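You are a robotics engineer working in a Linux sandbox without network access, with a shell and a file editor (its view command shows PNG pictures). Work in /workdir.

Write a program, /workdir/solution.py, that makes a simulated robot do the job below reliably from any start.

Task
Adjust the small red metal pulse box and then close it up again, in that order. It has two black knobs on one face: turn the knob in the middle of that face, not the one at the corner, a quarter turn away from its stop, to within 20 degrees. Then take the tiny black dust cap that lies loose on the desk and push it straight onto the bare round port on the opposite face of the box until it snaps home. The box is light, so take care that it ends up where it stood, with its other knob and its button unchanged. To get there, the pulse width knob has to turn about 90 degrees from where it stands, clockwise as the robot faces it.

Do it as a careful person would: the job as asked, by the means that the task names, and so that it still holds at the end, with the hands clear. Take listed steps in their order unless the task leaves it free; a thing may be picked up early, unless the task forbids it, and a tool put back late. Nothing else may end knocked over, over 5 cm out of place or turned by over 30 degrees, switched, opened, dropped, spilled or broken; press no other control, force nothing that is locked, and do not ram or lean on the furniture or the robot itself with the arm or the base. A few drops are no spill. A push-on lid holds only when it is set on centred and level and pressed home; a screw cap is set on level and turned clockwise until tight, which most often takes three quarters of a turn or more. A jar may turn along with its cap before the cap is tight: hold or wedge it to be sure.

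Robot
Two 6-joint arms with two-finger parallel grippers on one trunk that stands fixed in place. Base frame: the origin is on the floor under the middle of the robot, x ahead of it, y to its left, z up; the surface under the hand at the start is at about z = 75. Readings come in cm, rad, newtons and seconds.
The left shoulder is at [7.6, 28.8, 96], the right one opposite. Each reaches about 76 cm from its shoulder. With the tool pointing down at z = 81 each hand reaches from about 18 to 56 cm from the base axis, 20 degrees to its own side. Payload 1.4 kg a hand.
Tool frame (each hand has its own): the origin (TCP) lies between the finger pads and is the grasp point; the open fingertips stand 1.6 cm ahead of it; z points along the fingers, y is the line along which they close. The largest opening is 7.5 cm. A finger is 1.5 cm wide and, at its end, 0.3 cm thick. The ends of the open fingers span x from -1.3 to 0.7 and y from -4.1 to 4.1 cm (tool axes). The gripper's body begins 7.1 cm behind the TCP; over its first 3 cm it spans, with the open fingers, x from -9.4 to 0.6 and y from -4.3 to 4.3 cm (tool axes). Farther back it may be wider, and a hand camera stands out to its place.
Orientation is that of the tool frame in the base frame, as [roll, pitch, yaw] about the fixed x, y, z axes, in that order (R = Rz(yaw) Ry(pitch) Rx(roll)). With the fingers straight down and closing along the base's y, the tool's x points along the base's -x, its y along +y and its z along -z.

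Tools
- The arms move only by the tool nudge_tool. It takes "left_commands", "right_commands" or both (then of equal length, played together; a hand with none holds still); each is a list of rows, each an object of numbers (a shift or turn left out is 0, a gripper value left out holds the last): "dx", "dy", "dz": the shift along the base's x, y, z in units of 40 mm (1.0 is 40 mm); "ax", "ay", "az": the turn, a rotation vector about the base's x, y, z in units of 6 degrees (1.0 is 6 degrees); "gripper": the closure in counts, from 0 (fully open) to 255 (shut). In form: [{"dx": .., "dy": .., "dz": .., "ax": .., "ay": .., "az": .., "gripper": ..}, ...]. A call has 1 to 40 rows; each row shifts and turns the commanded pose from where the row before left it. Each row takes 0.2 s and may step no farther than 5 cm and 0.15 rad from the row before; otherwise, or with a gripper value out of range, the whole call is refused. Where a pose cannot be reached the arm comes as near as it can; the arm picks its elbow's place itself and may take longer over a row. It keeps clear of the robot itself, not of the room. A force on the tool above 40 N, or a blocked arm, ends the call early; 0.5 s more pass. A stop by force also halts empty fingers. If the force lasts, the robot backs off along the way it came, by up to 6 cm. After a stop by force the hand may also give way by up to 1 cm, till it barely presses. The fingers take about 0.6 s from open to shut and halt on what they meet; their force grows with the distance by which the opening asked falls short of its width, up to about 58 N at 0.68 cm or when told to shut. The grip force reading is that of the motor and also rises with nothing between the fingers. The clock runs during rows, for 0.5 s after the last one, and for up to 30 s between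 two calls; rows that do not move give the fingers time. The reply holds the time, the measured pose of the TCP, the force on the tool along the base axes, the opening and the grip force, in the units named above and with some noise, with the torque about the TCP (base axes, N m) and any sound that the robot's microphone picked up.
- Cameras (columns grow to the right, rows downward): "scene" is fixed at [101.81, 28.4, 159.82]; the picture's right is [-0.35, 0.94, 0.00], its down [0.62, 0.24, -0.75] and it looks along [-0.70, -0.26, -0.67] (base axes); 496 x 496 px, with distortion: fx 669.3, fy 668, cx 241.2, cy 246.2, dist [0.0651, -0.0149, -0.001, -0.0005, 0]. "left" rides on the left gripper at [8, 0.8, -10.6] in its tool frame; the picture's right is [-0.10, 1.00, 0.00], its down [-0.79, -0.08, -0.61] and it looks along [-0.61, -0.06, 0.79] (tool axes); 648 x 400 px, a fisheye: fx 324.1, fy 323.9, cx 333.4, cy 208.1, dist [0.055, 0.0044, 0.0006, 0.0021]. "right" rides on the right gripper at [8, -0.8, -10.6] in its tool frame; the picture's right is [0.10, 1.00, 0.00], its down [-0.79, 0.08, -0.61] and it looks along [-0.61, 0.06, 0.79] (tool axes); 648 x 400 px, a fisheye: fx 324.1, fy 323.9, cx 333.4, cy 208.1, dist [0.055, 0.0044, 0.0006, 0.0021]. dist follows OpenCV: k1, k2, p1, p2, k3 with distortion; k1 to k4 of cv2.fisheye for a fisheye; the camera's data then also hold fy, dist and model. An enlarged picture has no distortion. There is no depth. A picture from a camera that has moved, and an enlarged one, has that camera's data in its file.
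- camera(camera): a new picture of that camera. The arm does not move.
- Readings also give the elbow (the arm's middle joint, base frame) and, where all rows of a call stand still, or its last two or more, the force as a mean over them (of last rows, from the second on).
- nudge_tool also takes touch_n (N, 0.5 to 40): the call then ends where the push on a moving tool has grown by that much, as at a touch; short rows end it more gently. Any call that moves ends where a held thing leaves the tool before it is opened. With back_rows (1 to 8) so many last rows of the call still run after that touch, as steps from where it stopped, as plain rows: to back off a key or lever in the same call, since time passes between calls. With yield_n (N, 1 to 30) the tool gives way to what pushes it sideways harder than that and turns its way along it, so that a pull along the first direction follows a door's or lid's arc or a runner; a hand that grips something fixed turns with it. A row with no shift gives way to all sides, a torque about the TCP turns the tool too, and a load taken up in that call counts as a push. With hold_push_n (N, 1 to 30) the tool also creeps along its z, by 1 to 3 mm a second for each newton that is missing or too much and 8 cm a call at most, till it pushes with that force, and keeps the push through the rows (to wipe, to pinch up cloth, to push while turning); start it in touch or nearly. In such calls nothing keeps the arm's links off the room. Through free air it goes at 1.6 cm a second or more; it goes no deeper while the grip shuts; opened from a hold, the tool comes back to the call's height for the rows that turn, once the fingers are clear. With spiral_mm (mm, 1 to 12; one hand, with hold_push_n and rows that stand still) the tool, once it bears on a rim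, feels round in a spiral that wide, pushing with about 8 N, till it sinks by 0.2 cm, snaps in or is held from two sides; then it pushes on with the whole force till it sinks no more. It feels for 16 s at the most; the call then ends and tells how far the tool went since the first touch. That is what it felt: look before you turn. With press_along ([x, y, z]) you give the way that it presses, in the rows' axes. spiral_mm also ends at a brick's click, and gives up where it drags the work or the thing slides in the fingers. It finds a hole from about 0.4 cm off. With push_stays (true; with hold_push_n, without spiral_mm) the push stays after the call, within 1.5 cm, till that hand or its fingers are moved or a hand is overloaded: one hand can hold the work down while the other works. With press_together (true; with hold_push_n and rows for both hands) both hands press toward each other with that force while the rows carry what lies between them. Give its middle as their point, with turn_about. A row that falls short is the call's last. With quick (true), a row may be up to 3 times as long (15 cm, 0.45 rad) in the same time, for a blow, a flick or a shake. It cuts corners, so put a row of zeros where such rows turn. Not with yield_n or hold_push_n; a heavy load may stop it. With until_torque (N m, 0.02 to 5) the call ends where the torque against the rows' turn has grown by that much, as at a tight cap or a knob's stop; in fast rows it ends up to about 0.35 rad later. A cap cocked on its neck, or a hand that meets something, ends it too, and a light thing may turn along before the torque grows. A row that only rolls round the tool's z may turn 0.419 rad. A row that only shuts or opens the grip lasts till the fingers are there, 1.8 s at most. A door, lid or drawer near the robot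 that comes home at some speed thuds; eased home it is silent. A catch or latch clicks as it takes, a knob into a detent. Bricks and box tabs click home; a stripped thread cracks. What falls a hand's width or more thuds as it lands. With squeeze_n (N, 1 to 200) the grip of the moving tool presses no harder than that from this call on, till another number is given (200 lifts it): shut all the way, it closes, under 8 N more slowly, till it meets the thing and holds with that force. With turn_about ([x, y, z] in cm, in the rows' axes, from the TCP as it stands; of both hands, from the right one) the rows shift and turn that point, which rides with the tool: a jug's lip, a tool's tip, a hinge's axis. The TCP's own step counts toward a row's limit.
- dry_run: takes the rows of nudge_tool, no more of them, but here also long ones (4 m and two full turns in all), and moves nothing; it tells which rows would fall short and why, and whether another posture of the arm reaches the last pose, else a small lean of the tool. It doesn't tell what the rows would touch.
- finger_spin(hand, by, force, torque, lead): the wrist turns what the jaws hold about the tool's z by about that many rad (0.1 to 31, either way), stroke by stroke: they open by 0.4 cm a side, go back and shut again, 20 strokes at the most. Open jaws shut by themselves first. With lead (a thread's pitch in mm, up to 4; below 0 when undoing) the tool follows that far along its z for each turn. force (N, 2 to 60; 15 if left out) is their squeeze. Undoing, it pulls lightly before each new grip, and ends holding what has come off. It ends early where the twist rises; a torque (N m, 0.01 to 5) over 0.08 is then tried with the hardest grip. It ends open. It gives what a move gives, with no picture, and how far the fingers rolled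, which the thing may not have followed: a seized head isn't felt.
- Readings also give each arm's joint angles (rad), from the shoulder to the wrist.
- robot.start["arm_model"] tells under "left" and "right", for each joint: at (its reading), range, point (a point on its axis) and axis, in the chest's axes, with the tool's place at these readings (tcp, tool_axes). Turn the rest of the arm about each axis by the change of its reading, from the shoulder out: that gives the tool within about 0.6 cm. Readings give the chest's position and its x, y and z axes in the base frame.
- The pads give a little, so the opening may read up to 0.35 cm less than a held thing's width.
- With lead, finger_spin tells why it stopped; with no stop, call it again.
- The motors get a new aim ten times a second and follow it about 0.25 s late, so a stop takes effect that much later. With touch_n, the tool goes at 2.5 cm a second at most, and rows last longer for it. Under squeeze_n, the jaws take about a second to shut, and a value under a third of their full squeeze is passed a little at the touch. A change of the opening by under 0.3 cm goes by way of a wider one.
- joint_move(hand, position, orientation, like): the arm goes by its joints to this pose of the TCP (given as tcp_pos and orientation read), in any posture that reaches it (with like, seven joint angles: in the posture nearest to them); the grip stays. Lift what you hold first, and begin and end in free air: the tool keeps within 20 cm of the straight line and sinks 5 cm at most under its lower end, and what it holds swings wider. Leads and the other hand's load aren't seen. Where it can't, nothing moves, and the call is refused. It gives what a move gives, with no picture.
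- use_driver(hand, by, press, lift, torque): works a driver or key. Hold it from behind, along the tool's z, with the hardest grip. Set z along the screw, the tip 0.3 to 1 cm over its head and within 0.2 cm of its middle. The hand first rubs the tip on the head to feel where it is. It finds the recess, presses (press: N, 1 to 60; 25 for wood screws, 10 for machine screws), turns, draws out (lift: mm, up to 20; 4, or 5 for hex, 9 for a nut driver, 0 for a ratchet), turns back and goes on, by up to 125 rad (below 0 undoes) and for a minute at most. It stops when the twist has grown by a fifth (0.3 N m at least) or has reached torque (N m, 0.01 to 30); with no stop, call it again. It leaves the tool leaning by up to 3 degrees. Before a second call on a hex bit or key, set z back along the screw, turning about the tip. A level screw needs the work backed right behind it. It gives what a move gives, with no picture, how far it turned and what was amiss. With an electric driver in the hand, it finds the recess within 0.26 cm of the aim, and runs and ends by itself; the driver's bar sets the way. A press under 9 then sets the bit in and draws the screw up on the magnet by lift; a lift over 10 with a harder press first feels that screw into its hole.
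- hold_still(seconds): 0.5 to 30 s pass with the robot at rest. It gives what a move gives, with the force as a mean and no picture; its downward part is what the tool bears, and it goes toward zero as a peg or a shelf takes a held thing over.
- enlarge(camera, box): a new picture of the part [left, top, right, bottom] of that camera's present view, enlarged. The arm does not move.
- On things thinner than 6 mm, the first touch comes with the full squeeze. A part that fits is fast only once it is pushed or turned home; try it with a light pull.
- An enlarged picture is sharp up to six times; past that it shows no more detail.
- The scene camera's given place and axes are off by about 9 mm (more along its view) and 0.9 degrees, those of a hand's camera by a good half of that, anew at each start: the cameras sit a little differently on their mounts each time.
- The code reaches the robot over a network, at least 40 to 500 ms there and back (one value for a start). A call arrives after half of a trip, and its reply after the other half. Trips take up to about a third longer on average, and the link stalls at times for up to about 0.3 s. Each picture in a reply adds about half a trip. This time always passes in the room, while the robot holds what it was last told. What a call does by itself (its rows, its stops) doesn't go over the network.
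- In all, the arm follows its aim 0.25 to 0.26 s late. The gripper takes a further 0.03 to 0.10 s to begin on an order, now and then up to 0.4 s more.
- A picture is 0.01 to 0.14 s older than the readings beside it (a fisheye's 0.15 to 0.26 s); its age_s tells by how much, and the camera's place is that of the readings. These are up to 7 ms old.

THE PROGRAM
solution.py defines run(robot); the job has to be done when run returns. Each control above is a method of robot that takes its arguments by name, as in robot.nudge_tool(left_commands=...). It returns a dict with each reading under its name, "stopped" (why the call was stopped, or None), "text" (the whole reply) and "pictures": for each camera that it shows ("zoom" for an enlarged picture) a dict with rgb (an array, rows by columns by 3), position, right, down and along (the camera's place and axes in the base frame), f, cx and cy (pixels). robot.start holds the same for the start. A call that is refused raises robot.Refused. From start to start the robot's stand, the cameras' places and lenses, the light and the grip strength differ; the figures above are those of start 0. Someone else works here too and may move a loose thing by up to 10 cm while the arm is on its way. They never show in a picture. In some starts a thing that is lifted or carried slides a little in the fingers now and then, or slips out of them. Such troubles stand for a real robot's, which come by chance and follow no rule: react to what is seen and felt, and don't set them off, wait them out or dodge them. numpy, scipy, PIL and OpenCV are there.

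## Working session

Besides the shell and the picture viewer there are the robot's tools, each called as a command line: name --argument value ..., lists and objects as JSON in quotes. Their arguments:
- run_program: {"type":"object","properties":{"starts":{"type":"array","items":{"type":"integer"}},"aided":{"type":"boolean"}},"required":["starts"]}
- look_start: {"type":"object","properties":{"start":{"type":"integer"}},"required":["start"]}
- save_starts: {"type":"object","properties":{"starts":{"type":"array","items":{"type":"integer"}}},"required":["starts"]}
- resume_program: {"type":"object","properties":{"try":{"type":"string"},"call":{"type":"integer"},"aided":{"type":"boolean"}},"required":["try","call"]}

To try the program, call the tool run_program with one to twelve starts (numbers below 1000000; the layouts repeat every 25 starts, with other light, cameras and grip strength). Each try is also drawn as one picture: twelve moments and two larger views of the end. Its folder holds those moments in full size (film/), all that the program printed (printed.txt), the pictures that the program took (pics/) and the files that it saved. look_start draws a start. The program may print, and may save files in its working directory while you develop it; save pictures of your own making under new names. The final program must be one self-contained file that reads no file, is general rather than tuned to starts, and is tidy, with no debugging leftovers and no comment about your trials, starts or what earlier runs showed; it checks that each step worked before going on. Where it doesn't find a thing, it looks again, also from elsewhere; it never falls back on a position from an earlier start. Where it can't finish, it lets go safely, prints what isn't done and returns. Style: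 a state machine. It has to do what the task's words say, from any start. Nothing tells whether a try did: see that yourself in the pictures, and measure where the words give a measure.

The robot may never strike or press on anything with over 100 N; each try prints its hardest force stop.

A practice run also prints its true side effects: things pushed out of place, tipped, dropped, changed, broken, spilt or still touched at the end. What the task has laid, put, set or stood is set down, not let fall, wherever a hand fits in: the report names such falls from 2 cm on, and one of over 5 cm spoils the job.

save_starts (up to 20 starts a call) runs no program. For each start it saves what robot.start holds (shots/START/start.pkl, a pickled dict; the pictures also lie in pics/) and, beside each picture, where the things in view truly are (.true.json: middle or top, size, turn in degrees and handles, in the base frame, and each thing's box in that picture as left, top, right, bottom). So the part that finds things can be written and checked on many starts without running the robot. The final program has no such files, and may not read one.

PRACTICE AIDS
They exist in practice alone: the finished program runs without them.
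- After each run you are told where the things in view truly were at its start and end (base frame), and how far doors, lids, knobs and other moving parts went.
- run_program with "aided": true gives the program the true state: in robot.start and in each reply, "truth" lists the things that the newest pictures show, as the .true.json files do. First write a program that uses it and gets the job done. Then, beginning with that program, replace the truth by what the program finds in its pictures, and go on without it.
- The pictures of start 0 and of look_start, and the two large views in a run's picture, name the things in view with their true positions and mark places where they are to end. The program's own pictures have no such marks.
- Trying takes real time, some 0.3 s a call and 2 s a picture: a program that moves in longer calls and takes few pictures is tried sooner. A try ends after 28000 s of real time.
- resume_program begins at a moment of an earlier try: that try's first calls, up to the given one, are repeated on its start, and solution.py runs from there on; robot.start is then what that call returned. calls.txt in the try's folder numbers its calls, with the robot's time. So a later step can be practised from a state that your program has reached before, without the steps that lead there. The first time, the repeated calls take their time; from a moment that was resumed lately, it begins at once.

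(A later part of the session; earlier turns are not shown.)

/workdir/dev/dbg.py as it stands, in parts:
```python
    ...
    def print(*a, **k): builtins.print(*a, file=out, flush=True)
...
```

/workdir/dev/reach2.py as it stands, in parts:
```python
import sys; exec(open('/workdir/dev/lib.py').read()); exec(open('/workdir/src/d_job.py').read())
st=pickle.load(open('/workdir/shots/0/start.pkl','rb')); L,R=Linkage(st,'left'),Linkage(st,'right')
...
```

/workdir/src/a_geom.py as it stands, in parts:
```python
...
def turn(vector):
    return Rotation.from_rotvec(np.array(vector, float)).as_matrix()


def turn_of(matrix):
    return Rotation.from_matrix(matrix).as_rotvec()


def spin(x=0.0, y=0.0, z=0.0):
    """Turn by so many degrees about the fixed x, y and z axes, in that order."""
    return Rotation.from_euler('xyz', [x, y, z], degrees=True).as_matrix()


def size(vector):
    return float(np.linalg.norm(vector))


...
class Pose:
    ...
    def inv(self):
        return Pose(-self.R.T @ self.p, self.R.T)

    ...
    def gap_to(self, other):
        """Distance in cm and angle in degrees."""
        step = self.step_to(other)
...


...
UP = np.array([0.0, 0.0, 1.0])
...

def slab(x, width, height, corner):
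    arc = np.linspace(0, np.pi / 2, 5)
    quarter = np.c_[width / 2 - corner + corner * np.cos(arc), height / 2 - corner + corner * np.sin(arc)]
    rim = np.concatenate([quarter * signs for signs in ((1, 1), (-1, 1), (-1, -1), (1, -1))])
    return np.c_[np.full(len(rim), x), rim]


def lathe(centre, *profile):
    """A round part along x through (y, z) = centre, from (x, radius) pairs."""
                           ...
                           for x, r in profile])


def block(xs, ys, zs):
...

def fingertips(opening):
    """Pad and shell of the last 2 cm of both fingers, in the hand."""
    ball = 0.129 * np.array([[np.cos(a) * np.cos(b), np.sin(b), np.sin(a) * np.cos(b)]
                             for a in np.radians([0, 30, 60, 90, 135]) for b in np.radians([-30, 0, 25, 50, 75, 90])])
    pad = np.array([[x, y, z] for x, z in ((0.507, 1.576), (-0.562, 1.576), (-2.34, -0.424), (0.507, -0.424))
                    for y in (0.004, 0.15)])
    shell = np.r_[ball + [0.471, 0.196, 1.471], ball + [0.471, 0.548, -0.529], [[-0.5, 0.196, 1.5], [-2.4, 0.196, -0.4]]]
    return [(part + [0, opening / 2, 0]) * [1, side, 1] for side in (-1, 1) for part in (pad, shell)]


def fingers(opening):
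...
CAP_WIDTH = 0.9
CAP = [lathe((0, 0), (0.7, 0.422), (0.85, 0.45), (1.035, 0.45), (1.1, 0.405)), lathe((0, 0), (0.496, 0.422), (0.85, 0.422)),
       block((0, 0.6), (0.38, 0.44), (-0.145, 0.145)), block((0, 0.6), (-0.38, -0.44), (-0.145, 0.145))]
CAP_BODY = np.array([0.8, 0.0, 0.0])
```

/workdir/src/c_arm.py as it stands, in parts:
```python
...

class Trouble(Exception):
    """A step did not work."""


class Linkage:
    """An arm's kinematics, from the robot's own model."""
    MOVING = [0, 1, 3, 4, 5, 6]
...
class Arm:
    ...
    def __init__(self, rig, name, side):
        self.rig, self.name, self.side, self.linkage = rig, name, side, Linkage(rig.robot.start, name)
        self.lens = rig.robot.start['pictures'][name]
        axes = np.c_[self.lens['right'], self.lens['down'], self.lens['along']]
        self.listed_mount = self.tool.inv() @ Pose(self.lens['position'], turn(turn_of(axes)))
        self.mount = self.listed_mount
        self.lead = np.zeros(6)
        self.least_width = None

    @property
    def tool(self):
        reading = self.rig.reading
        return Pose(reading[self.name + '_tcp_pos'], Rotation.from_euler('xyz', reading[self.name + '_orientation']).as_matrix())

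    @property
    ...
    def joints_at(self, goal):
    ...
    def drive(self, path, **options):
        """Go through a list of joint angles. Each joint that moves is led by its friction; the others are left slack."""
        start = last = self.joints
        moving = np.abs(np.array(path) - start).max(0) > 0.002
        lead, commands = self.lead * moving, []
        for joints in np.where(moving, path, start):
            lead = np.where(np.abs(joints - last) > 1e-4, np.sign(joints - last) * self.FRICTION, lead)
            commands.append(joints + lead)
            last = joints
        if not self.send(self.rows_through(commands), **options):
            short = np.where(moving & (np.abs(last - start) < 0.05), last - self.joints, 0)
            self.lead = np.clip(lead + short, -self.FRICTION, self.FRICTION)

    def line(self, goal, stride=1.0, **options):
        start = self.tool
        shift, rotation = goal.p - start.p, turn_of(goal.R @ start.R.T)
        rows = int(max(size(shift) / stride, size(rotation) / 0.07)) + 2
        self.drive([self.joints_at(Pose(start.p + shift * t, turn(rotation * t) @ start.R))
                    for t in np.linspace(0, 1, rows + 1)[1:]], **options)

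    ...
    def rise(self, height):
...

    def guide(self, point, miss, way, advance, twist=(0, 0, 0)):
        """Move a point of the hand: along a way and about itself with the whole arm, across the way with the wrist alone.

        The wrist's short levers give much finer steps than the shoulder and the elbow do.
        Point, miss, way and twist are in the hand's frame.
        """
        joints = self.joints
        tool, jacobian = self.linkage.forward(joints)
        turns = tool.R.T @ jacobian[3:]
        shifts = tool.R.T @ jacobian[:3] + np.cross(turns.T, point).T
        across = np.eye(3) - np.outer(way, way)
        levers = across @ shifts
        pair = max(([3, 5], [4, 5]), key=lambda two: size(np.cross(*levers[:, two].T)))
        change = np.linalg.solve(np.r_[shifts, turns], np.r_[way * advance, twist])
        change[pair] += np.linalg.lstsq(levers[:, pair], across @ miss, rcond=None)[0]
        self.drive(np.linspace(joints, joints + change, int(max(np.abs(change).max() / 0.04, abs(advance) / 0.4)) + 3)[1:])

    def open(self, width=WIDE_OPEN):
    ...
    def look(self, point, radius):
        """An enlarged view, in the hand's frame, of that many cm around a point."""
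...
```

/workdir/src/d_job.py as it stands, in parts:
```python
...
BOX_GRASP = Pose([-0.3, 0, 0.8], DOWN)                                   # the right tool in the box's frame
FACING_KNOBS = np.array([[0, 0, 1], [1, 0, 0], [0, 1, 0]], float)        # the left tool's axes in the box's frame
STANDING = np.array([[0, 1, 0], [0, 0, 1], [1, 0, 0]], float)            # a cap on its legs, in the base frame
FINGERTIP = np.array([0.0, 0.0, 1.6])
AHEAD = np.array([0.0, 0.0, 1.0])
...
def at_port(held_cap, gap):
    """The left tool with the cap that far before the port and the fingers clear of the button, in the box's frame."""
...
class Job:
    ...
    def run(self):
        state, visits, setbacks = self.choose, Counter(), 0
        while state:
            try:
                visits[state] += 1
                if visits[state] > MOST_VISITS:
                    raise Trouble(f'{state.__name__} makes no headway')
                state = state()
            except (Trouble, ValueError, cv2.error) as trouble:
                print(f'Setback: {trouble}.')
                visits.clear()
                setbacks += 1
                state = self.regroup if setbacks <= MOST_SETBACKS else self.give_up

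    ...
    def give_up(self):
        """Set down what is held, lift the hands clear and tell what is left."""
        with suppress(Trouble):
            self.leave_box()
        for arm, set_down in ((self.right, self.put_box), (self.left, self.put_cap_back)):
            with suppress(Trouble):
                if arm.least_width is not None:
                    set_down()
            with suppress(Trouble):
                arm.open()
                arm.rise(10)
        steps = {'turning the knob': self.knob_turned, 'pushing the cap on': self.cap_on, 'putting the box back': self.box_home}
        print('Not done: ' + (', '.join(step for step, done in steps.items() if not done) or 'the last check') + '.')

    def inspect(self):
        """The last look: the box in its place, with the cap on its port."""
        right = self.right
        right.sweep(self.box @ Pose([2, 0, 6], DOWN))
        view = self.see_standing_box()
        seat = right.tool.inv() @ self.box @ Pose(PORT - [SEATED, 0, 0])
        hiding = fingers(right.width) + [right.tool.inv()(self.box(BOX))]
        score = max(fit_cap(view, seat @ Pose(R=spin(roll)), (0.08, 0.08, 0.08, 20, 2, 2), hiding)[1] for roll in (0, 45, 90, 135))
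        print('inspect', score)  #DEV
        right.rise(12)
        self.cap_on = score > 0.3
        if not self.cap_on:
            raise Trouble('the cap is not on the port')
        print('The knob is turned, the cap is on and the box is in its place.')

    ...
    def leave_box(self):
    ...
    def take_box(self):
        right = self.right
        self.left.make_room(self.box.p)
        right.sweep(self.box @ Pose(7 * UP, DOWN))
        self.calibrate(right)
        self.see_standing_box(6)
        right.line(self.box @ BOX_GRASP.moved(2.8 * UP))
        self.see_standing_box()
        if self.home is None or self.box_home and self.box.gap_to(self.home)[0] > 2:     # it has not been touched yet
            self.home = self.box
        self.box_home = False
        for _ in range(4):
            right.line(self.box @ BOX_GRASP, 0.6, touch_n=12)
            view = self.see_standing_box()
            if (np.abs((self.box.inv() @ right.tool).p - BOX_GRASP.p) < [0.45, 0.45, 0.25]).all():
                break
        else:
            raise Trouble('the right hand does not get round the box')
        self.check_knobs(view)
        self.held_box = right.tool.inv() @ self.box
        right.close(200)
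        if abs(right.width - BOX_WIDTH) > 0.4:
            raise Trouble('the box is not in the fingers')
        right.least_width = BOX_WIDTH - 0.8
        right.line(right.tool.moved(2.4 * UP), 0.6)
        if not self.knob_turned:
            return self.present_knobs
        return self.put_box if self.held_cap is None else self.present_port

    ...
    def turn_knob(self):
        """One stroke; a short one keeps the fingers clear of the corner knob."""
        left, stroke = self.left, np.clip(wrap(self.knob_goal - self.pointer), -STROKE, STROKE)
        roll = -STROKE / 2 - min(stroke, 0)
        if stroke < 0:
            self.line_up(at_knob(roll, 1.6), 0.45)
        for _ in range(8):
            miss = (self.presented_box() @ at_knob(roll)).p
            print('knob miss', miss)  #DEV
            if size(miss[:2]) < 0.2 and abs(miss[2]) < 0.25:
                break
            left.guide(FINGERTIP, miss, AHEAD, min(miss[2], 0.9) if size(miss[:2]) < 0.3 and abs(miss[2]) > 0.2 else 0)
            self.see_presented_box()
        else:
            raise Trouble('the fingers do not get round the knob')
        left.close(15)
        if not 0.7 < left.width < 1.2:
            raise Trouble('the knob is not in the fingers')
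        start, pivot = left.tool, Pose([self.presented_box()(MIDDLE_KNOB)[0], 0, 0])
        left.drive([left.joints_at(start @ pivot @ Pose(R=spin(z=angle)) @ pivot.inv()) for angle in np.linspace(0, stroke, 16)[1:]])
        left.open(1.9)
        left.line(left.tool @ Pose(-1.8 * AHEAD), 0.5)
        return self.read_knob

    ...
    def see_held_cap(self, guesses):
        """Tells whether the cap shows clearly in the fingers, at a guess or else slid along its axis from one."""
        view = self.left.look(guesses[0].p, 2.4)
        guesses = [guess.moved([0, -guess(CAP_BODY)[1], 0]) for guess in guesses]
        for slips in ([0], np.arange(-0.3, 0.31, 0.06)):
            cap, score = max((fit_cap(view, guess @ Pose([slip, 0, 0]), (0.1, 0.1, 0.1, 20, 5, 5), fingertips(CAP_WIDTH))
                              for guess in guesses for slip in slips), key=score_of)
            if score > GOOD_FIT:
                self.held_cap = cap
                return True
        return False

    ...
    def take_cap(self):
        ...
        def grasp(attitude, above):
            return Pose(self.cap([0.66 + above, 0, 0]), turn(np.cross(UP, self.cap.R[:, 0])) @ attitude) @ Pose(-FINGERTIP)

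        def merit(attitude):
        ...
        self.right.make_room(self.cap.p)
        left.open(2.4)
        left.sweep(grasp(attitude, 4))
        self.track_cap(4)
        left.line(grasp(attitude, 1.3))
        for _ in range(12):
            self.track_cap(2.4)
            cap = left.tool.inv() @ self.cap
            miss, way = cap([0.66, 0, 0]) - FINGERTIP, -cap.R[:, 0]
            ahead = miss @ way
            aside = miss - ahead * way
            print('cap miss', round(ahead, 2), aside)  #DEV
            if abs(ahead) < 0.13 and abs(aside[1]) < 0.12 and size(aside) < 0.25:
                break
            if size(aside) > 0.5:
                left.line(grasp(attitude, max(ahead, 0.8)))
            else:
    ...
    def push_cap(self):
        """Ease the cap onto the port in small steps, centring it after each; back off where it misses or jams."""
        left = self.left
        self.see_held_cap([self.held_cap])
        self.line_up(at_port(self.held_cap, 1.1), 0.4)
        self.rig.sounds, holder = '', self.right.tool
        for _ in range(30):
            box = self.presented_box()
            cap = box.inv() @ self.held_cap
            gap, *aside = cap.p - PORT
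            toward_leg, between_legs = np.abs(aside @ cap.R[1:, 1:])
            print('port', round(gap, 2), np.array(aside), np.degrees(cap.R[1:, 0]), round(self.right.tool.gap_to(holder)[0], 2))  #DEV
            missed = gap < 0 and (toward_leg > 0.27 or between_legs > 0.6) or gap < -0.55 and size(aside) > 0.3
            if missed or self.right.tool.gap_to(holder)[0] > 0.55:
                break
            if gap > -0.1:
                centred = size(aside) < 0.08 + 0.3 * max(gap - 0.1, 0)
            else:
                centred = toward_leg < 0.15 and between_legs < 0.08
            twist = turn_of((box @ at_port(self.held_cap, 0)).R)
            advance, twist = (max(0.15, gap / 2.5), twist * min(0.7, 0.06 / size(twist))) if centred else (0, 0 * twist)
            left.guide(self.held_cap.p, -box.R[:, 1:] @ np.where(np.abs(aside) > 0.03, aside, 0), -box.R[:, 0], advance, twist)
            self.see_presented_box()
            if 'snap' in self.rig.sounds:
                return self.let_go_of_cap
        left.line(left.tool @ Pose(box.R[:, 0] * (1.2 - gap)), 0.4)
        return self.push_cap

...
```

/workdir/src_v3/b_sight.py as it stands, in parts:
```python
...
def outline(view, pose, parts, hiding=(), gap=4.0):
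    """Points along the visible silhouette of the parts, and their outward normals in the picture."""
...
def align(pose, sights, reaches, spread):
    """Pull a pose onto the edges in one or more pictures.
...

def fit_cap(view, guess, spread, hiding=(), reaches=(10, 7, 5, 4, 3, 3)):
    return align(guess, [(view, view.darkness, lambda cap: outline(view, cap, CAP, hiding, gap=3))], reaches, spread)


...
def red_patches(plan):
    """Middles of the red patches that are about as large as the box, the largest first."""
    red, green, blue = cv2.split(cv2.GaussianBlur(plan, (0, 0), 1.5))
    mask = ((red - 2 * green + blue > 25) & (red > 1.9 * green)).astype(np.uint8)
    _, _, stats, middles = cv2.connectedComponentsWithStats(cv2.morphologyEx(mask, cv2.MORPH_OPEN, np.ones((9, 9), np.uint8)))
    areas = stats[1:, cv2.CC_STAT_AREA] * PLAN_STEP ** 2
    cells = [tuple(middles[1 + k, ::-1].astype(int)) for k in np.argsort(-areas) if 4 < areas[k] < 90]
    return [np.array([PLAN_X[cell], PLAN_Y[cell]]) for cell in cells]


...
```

```bash
cd /workdir && python - <<'E'
def sub(p,*pairs):
    s=open(p).read()
    for a,b in pairs:
        assert s.count(a)==1,(p,a,s.count(a))
        s=s.replace(a,b)
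    open(p,'w').write(s)
sub('src/a_geom.py',
("""    shell = np.r_[ball + [0.471, 0.196, 1.471], ball + [0.471, 0.548, -0.529], [[-0.5, 0.196, 1.5], [-2.4, 0.196, -0.4]]]
    return [(part + [0, opening / 2, 0]) * [1, side, 1] for side in (-1, 1) for part in (pad, shell)]
""","""    shell = np.r_[ball + [0.471, 0.196, 1.471], ball + [0.471, 0.548, -0.529],
                  [[-0.5, 0.196, 1.5], [-2.4, 0.196, -0.4]]]
    return both_sides([pad, shell], opening)
"""),
("""    tip, waist, root = block((-0.6, 0.6), (0, 0.35), [1.6]), block((-3.3, 0.6), (0, 0.85), [-1.4]), \\
        block((-8, 0.6), (0, 2.4), [-6])
    return [(part + [0, opening / 2, 0]) * [1, side, 1] for side in (-1, 1) for part in (np.r_[tip, waist], np.r_[waist, root])]
""","""    tip = block((-0.6, 0.6), (0, 0.35), [1.6])
    waist = block((-3.3, 0.6), (0, 0.85), [-1.4])
    root = block((-8, 0.6), (0, 2.4), [-6])
    return both_sides([np.r_[tip, waist], np.r_[waist, root]], opening)
"""),
("""def fingertips(opening):
""","""def both_sides(finger, opening):
    return [(part + [0, opening / 2, 0]) * [1, side, 1] for side in (-1, 1) for part in finger]


def fingertips(opening):
"""),
("""CAP = [lathe((0, 0), (0.7, 0.422), (0.85, 0.45), (1.035, 0.45), (1.1, 0.405)), lathe((0, 0), (0.496, 0.422), (0.85, 0.422)),
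       block((0, 0.6), (0.38, 0.44), (-0.145, 0.145)), block((0, 0.6), (-0.38, -0.44), (-0.145, 0.145))]
""","""CAP = [lathe((0, 0), (0.7, 0.422), (0.85, 0.45), (1.035, 0.45), (1.1, 0.405)),
       lathe((0, 0), (0.496, 0.422), (0.85, 0.422)),
       block((0, 0.6), (0.38, 0.44), (-0.145, 0.145)),
       block((0, 0.6), (-0.38, -0.44), (-0.145, 0.145))]
"""),
("""def slab(x, width, height, corner):
""","""def slab(x, width, height, corner):
    \"\"\"A rectangle with round corners, across x.\"\"\"
"""))
sub('src/b_sight.py',
("""    _, _, stats, middles = cv2.connectedComponentsWithStats(cv2.morphologyEx(mask, cv2.MORPH_OPEN, np.ones((9, 9), np.uint8)))
""","""    mask = cv2.morphologyEx(mask, cv2.MORPH_OPEN, np.ones((9, 9), np.uint8))
    _, _, stats, middles = cv2.connectedComponentsWithStats(mask)
"""),
("""def fit_cap(view, guess, spread, hiding=(), reaches=(10, 7, 5, 4, 3, 3)):
    return align(guess, [(view, view.darkness, lambda cap: outline(view, cap, CAP, hiding, gap=3))], reaches, spread)
""","""def fit_cap(view, guess, spread, hiding):
    sight = view, view.darkness, lambda cap: outline(view, cap, CAP, hiding, gap=3)
    return align(guess, [sight], (10, 7, 5, 4, 3, 3), spread)
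"""))
sub('src/c_arm.py',
("""        reading = self.rig.reading
        return Pose(reading[self.name + '_tcp_pos'], Rotation.from_euler('xyz', reading[self.name + '_orientation']).as_matrix())
""","""        reading = self.rig.reading
        return Pose(reading[self.name + '_tcp_pos'], spin(*np.degrees(reading[self.name + '_orientation'])))
"""),
('''"""Go through a list of joint angles. Each joint that moves is led by its friction; the others are left slack."""''',
 '''"""Go through a list of joint angles. Each joint that moves is led by its friction; the others stay slack."""'''),
('''    def guide(self, point, miss, way, advance, twist=(0, 0, 0)):
        """Move a point of the hand: along a way and about itself with the whole arm, across the way with the wrist alone.

        The wrist's short levers give much finer steps than the shoulder and the elbow do.
        Point, miss, way and twist are in the hand's frame.
''','''    def guide(self, point, miss, way, advance=0.0, twist=(0, 0, 0)):
        """Steer a point of the hand; all is given in the hand's frame.

        The whole arm advances it along the way and twists the hand about it. The miss across the way is
        made up by the wrist alone, whose short levers give much finer steps than shoulder and elbow do.
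'''),
("""        self.drive(np.linspace(joints, joints + change, int(max(np.abs(change).max() / 0.04, abs(advance) / 0.4)) + 3)[1:])
""","""        rows = int(max(np.abs(change).max() / 0.04, abs(advance) / 0.4)) + 2
        self.drive(np.linspace(joints, joints + change, rows + 1)[1:])
"""),
("""        self.mount = self.listed_mount
        self.lead = np.zeros(6)
        self.least_width = None
""","""        self.mount = self.listed_mount     # the camera in the hand
        self.lead = np.zeros(6)            # how far each joint's command stands ahead of its reading
        self.least_width = None            # while it holds a thing: the opening below which that is lost
"""),
('''class Trouble(Exception):
    """A step did not work."""
''','''class Trouble(Exception):
    """A step did not work."""


SETBACKS = (Trouble, ValueError, cv2.error)     # the last two come from a picture that cannot be fitted
'''),
("""    def line(self, goal, stride=1.0, **options):
""","""    def line(self, goal, stride=1.0, **options):
        \"\"\"A straight move, in rows of at most that many cm.\"\"\"
"""))
sub('src/d_job.py',
("except (Trouble, ValueError, cv2.error) as trouble:","except SETBACKS as trouble:"),
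("""        with suppress(Trouble):
            self.leave_box()
        for arm, set_down in ((self.right, self.put_box), (self.left, self.put_cap_back)):
            with suppress(Trouble):
                if arm.least_width is not None:
                    set_down()
            with suppress(Trouble):
                arm.open()
                arm.rise(10)
        steps = {'turning the knob': self.knob_turned, 'pushing the cap on': self.cap_on, 'putting the box back': self.box_home}
        print('Not done: ' + (', '.join(step for step, done in steps.items() if not done) or 'the last check') + '.')
""","""        with suppress(*SETBACKS):
            self.leave_box()
        for arm, set_down in ((self.right, self.put_box), (self.left, self.put_cap_back)):
            with suppress(*SETBACKS):
                if arm.least_width is not None:
                    set_down()
            with suppress(*SETBACKS):
                arm.open()
                arm.rise(10)
        steps = {'turning the knob': self.knob_turned, 'pushing the cap on': self.cap_on,
                 'putting the box back': self.box_home, 'the last check': False}
        print('Not done: ' + ', '.join(step for step, done in steps.items() if not done) + '.')
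"""),
("""        score = max(fit_cap(view, seat @ Pose(R=spin(roll)), (0.08, 0.08, 0.08, 20, 2, 2), hiding)[1] for roll in (0, 45, 90, 135))
""","""        score = max(fit_cap(view, seat @ Pose(R=spin(roll)), (0.08, 0.08, 0.08, 20, 2, 2), hiding)[1]
                    for roll in (0, 45, 90, 135))
"""),
("""        left.drive([left.joints_at(start @ pivot @ Pose(R=spin(z=angle)) @ pivot.inv()) for angle in np.linspace(0, stroke, 16)[1:]])
""","""        left.drive([left.joints_at(start @ pivot @ Pose(R=spin(z=angle)) @ pivot.inv())
                    for angle in np.linspace(0, stroke, 16)[1:]])
"""),
("""            left.guide(FINGERTIP, miss, AHEAD, min(miss[2], 0.9) if size(miss[:2]) < 0.3 and abs(miss[2]) > 0.2 else 0)
""","""            may_advance = size(miss[:2]) < 0.3 and abs(miss[2]) > 0.2
            left.guide(FINGERTIP, miss, AHEAD, min(miss[2], 0.9) if may_advance else 0)
"""),
("""        view = self.left.look(guesses[0].p, 2.4)
""","""        view, hiding = self.left.look(guesses[0].p, 2.4), fingertips(CAP_WIDTH)
"""),
("(0.1, 0.1, 0.1, 20, 5, 5), fingertips(CAP_WIDTH))","(0.1, 0.1, 0.1, 20, 5, 5), hiding)"),
("""            return Pose(self.cap([0.66 + above, 0, 0]), turn(np.cross(UP, self.cap.R[:, 0])) @ attitude) @ Pose(-FINGERTIP)
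""","""            upright = turn(np.cross(UP, self.cap.R[:, 0]))
            return Pose(self.cap(CAP_GRASP + [above, 0, 0]), upright @ attitude) @ Pose(-FINGERTIP)
"""),
("miss, way = cap([0.66, 0, 0]) - FINGERTIP","miss, way = cap(CAP_GRASP) - FINGERTIP"),
("FACING_KNOBS = np","CAP_GRASP = np.array([0.66, 0.0, 0.0])                                   # the left fingertips in the cap's frame\nFACING_KNOBS = np"),
("""            missed = gap < 0 and (toward_leg > 0.27 or between_legs > 0.6) or gap < -0.55 and size(aside) > 0.3
            if missed or self.right.tool.gap_to(holder)[0] > 0.55:
                break
""","""            missed = (gap < 0 and (toward_leg > 0.27 or between_legs > 0.6)) or (gap < -0.55 and size(aside) > 0.3)
            jammed = self.right.tool.gap_to(holder)[0] > 0.55
            if missed or jammed:
                break
"""),
("""            twist = turn_of((box @ at_port(self.held_cap, 0)).R)
            advance, twist = (max(0.15, gap / 2.5), twist * min(0.7, 0.06 / size(twist))) if centred else (0, 0 * twist)
            left.guide(self.held_cap.p, -box.R[:, 1:] @ np.where(np.abs(aside) > 0.03, aside, 0), -box.R[:, 0], advance, twist)
""","""            miss, way = -box.R[:, 1:] @ np.where(np.abs(aside) > 0.03, aside, 0), -box.R[:, 0]
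            if centred:
                slant = turn_of((box @ at_port(self.held_cap, 0)).R)
                left.guide(self.held_cap.p, miss, way, max(0.15, gap / 2.5), 0.7 * slant / max(1, size(slant) / 0.085))
            else:
                left.guide(self.held_cap.p, miss, way)
"""),
('''"""Ease the cap onto the port in small steps, centring it after each; back off where it misses or jams."""''',
 '''"""Ease the cap on in small steps, keeping it centred and straight; back off where it misses or jams."""'''),
("if self.home is None or self.box_home and self.box.gap_to(self.home)[0] > 2:     # it has not been touched yet",
 "if self.home is None or (self.box_home and self.box.gap_to(self.home)[0] > 2):     # someone else has moved it"),
)
E
awk 'length>120 && !/#DEV$/ {print FILENAME":"FNR": "length": "$0}' src/*.py; ./build.sh; python -m pyflakes solution.py 2>&1 | head; ./build.sh dbg
```

```text
1104 solution.py
python3.13: No module named pyflakes
1168 solution.py
```

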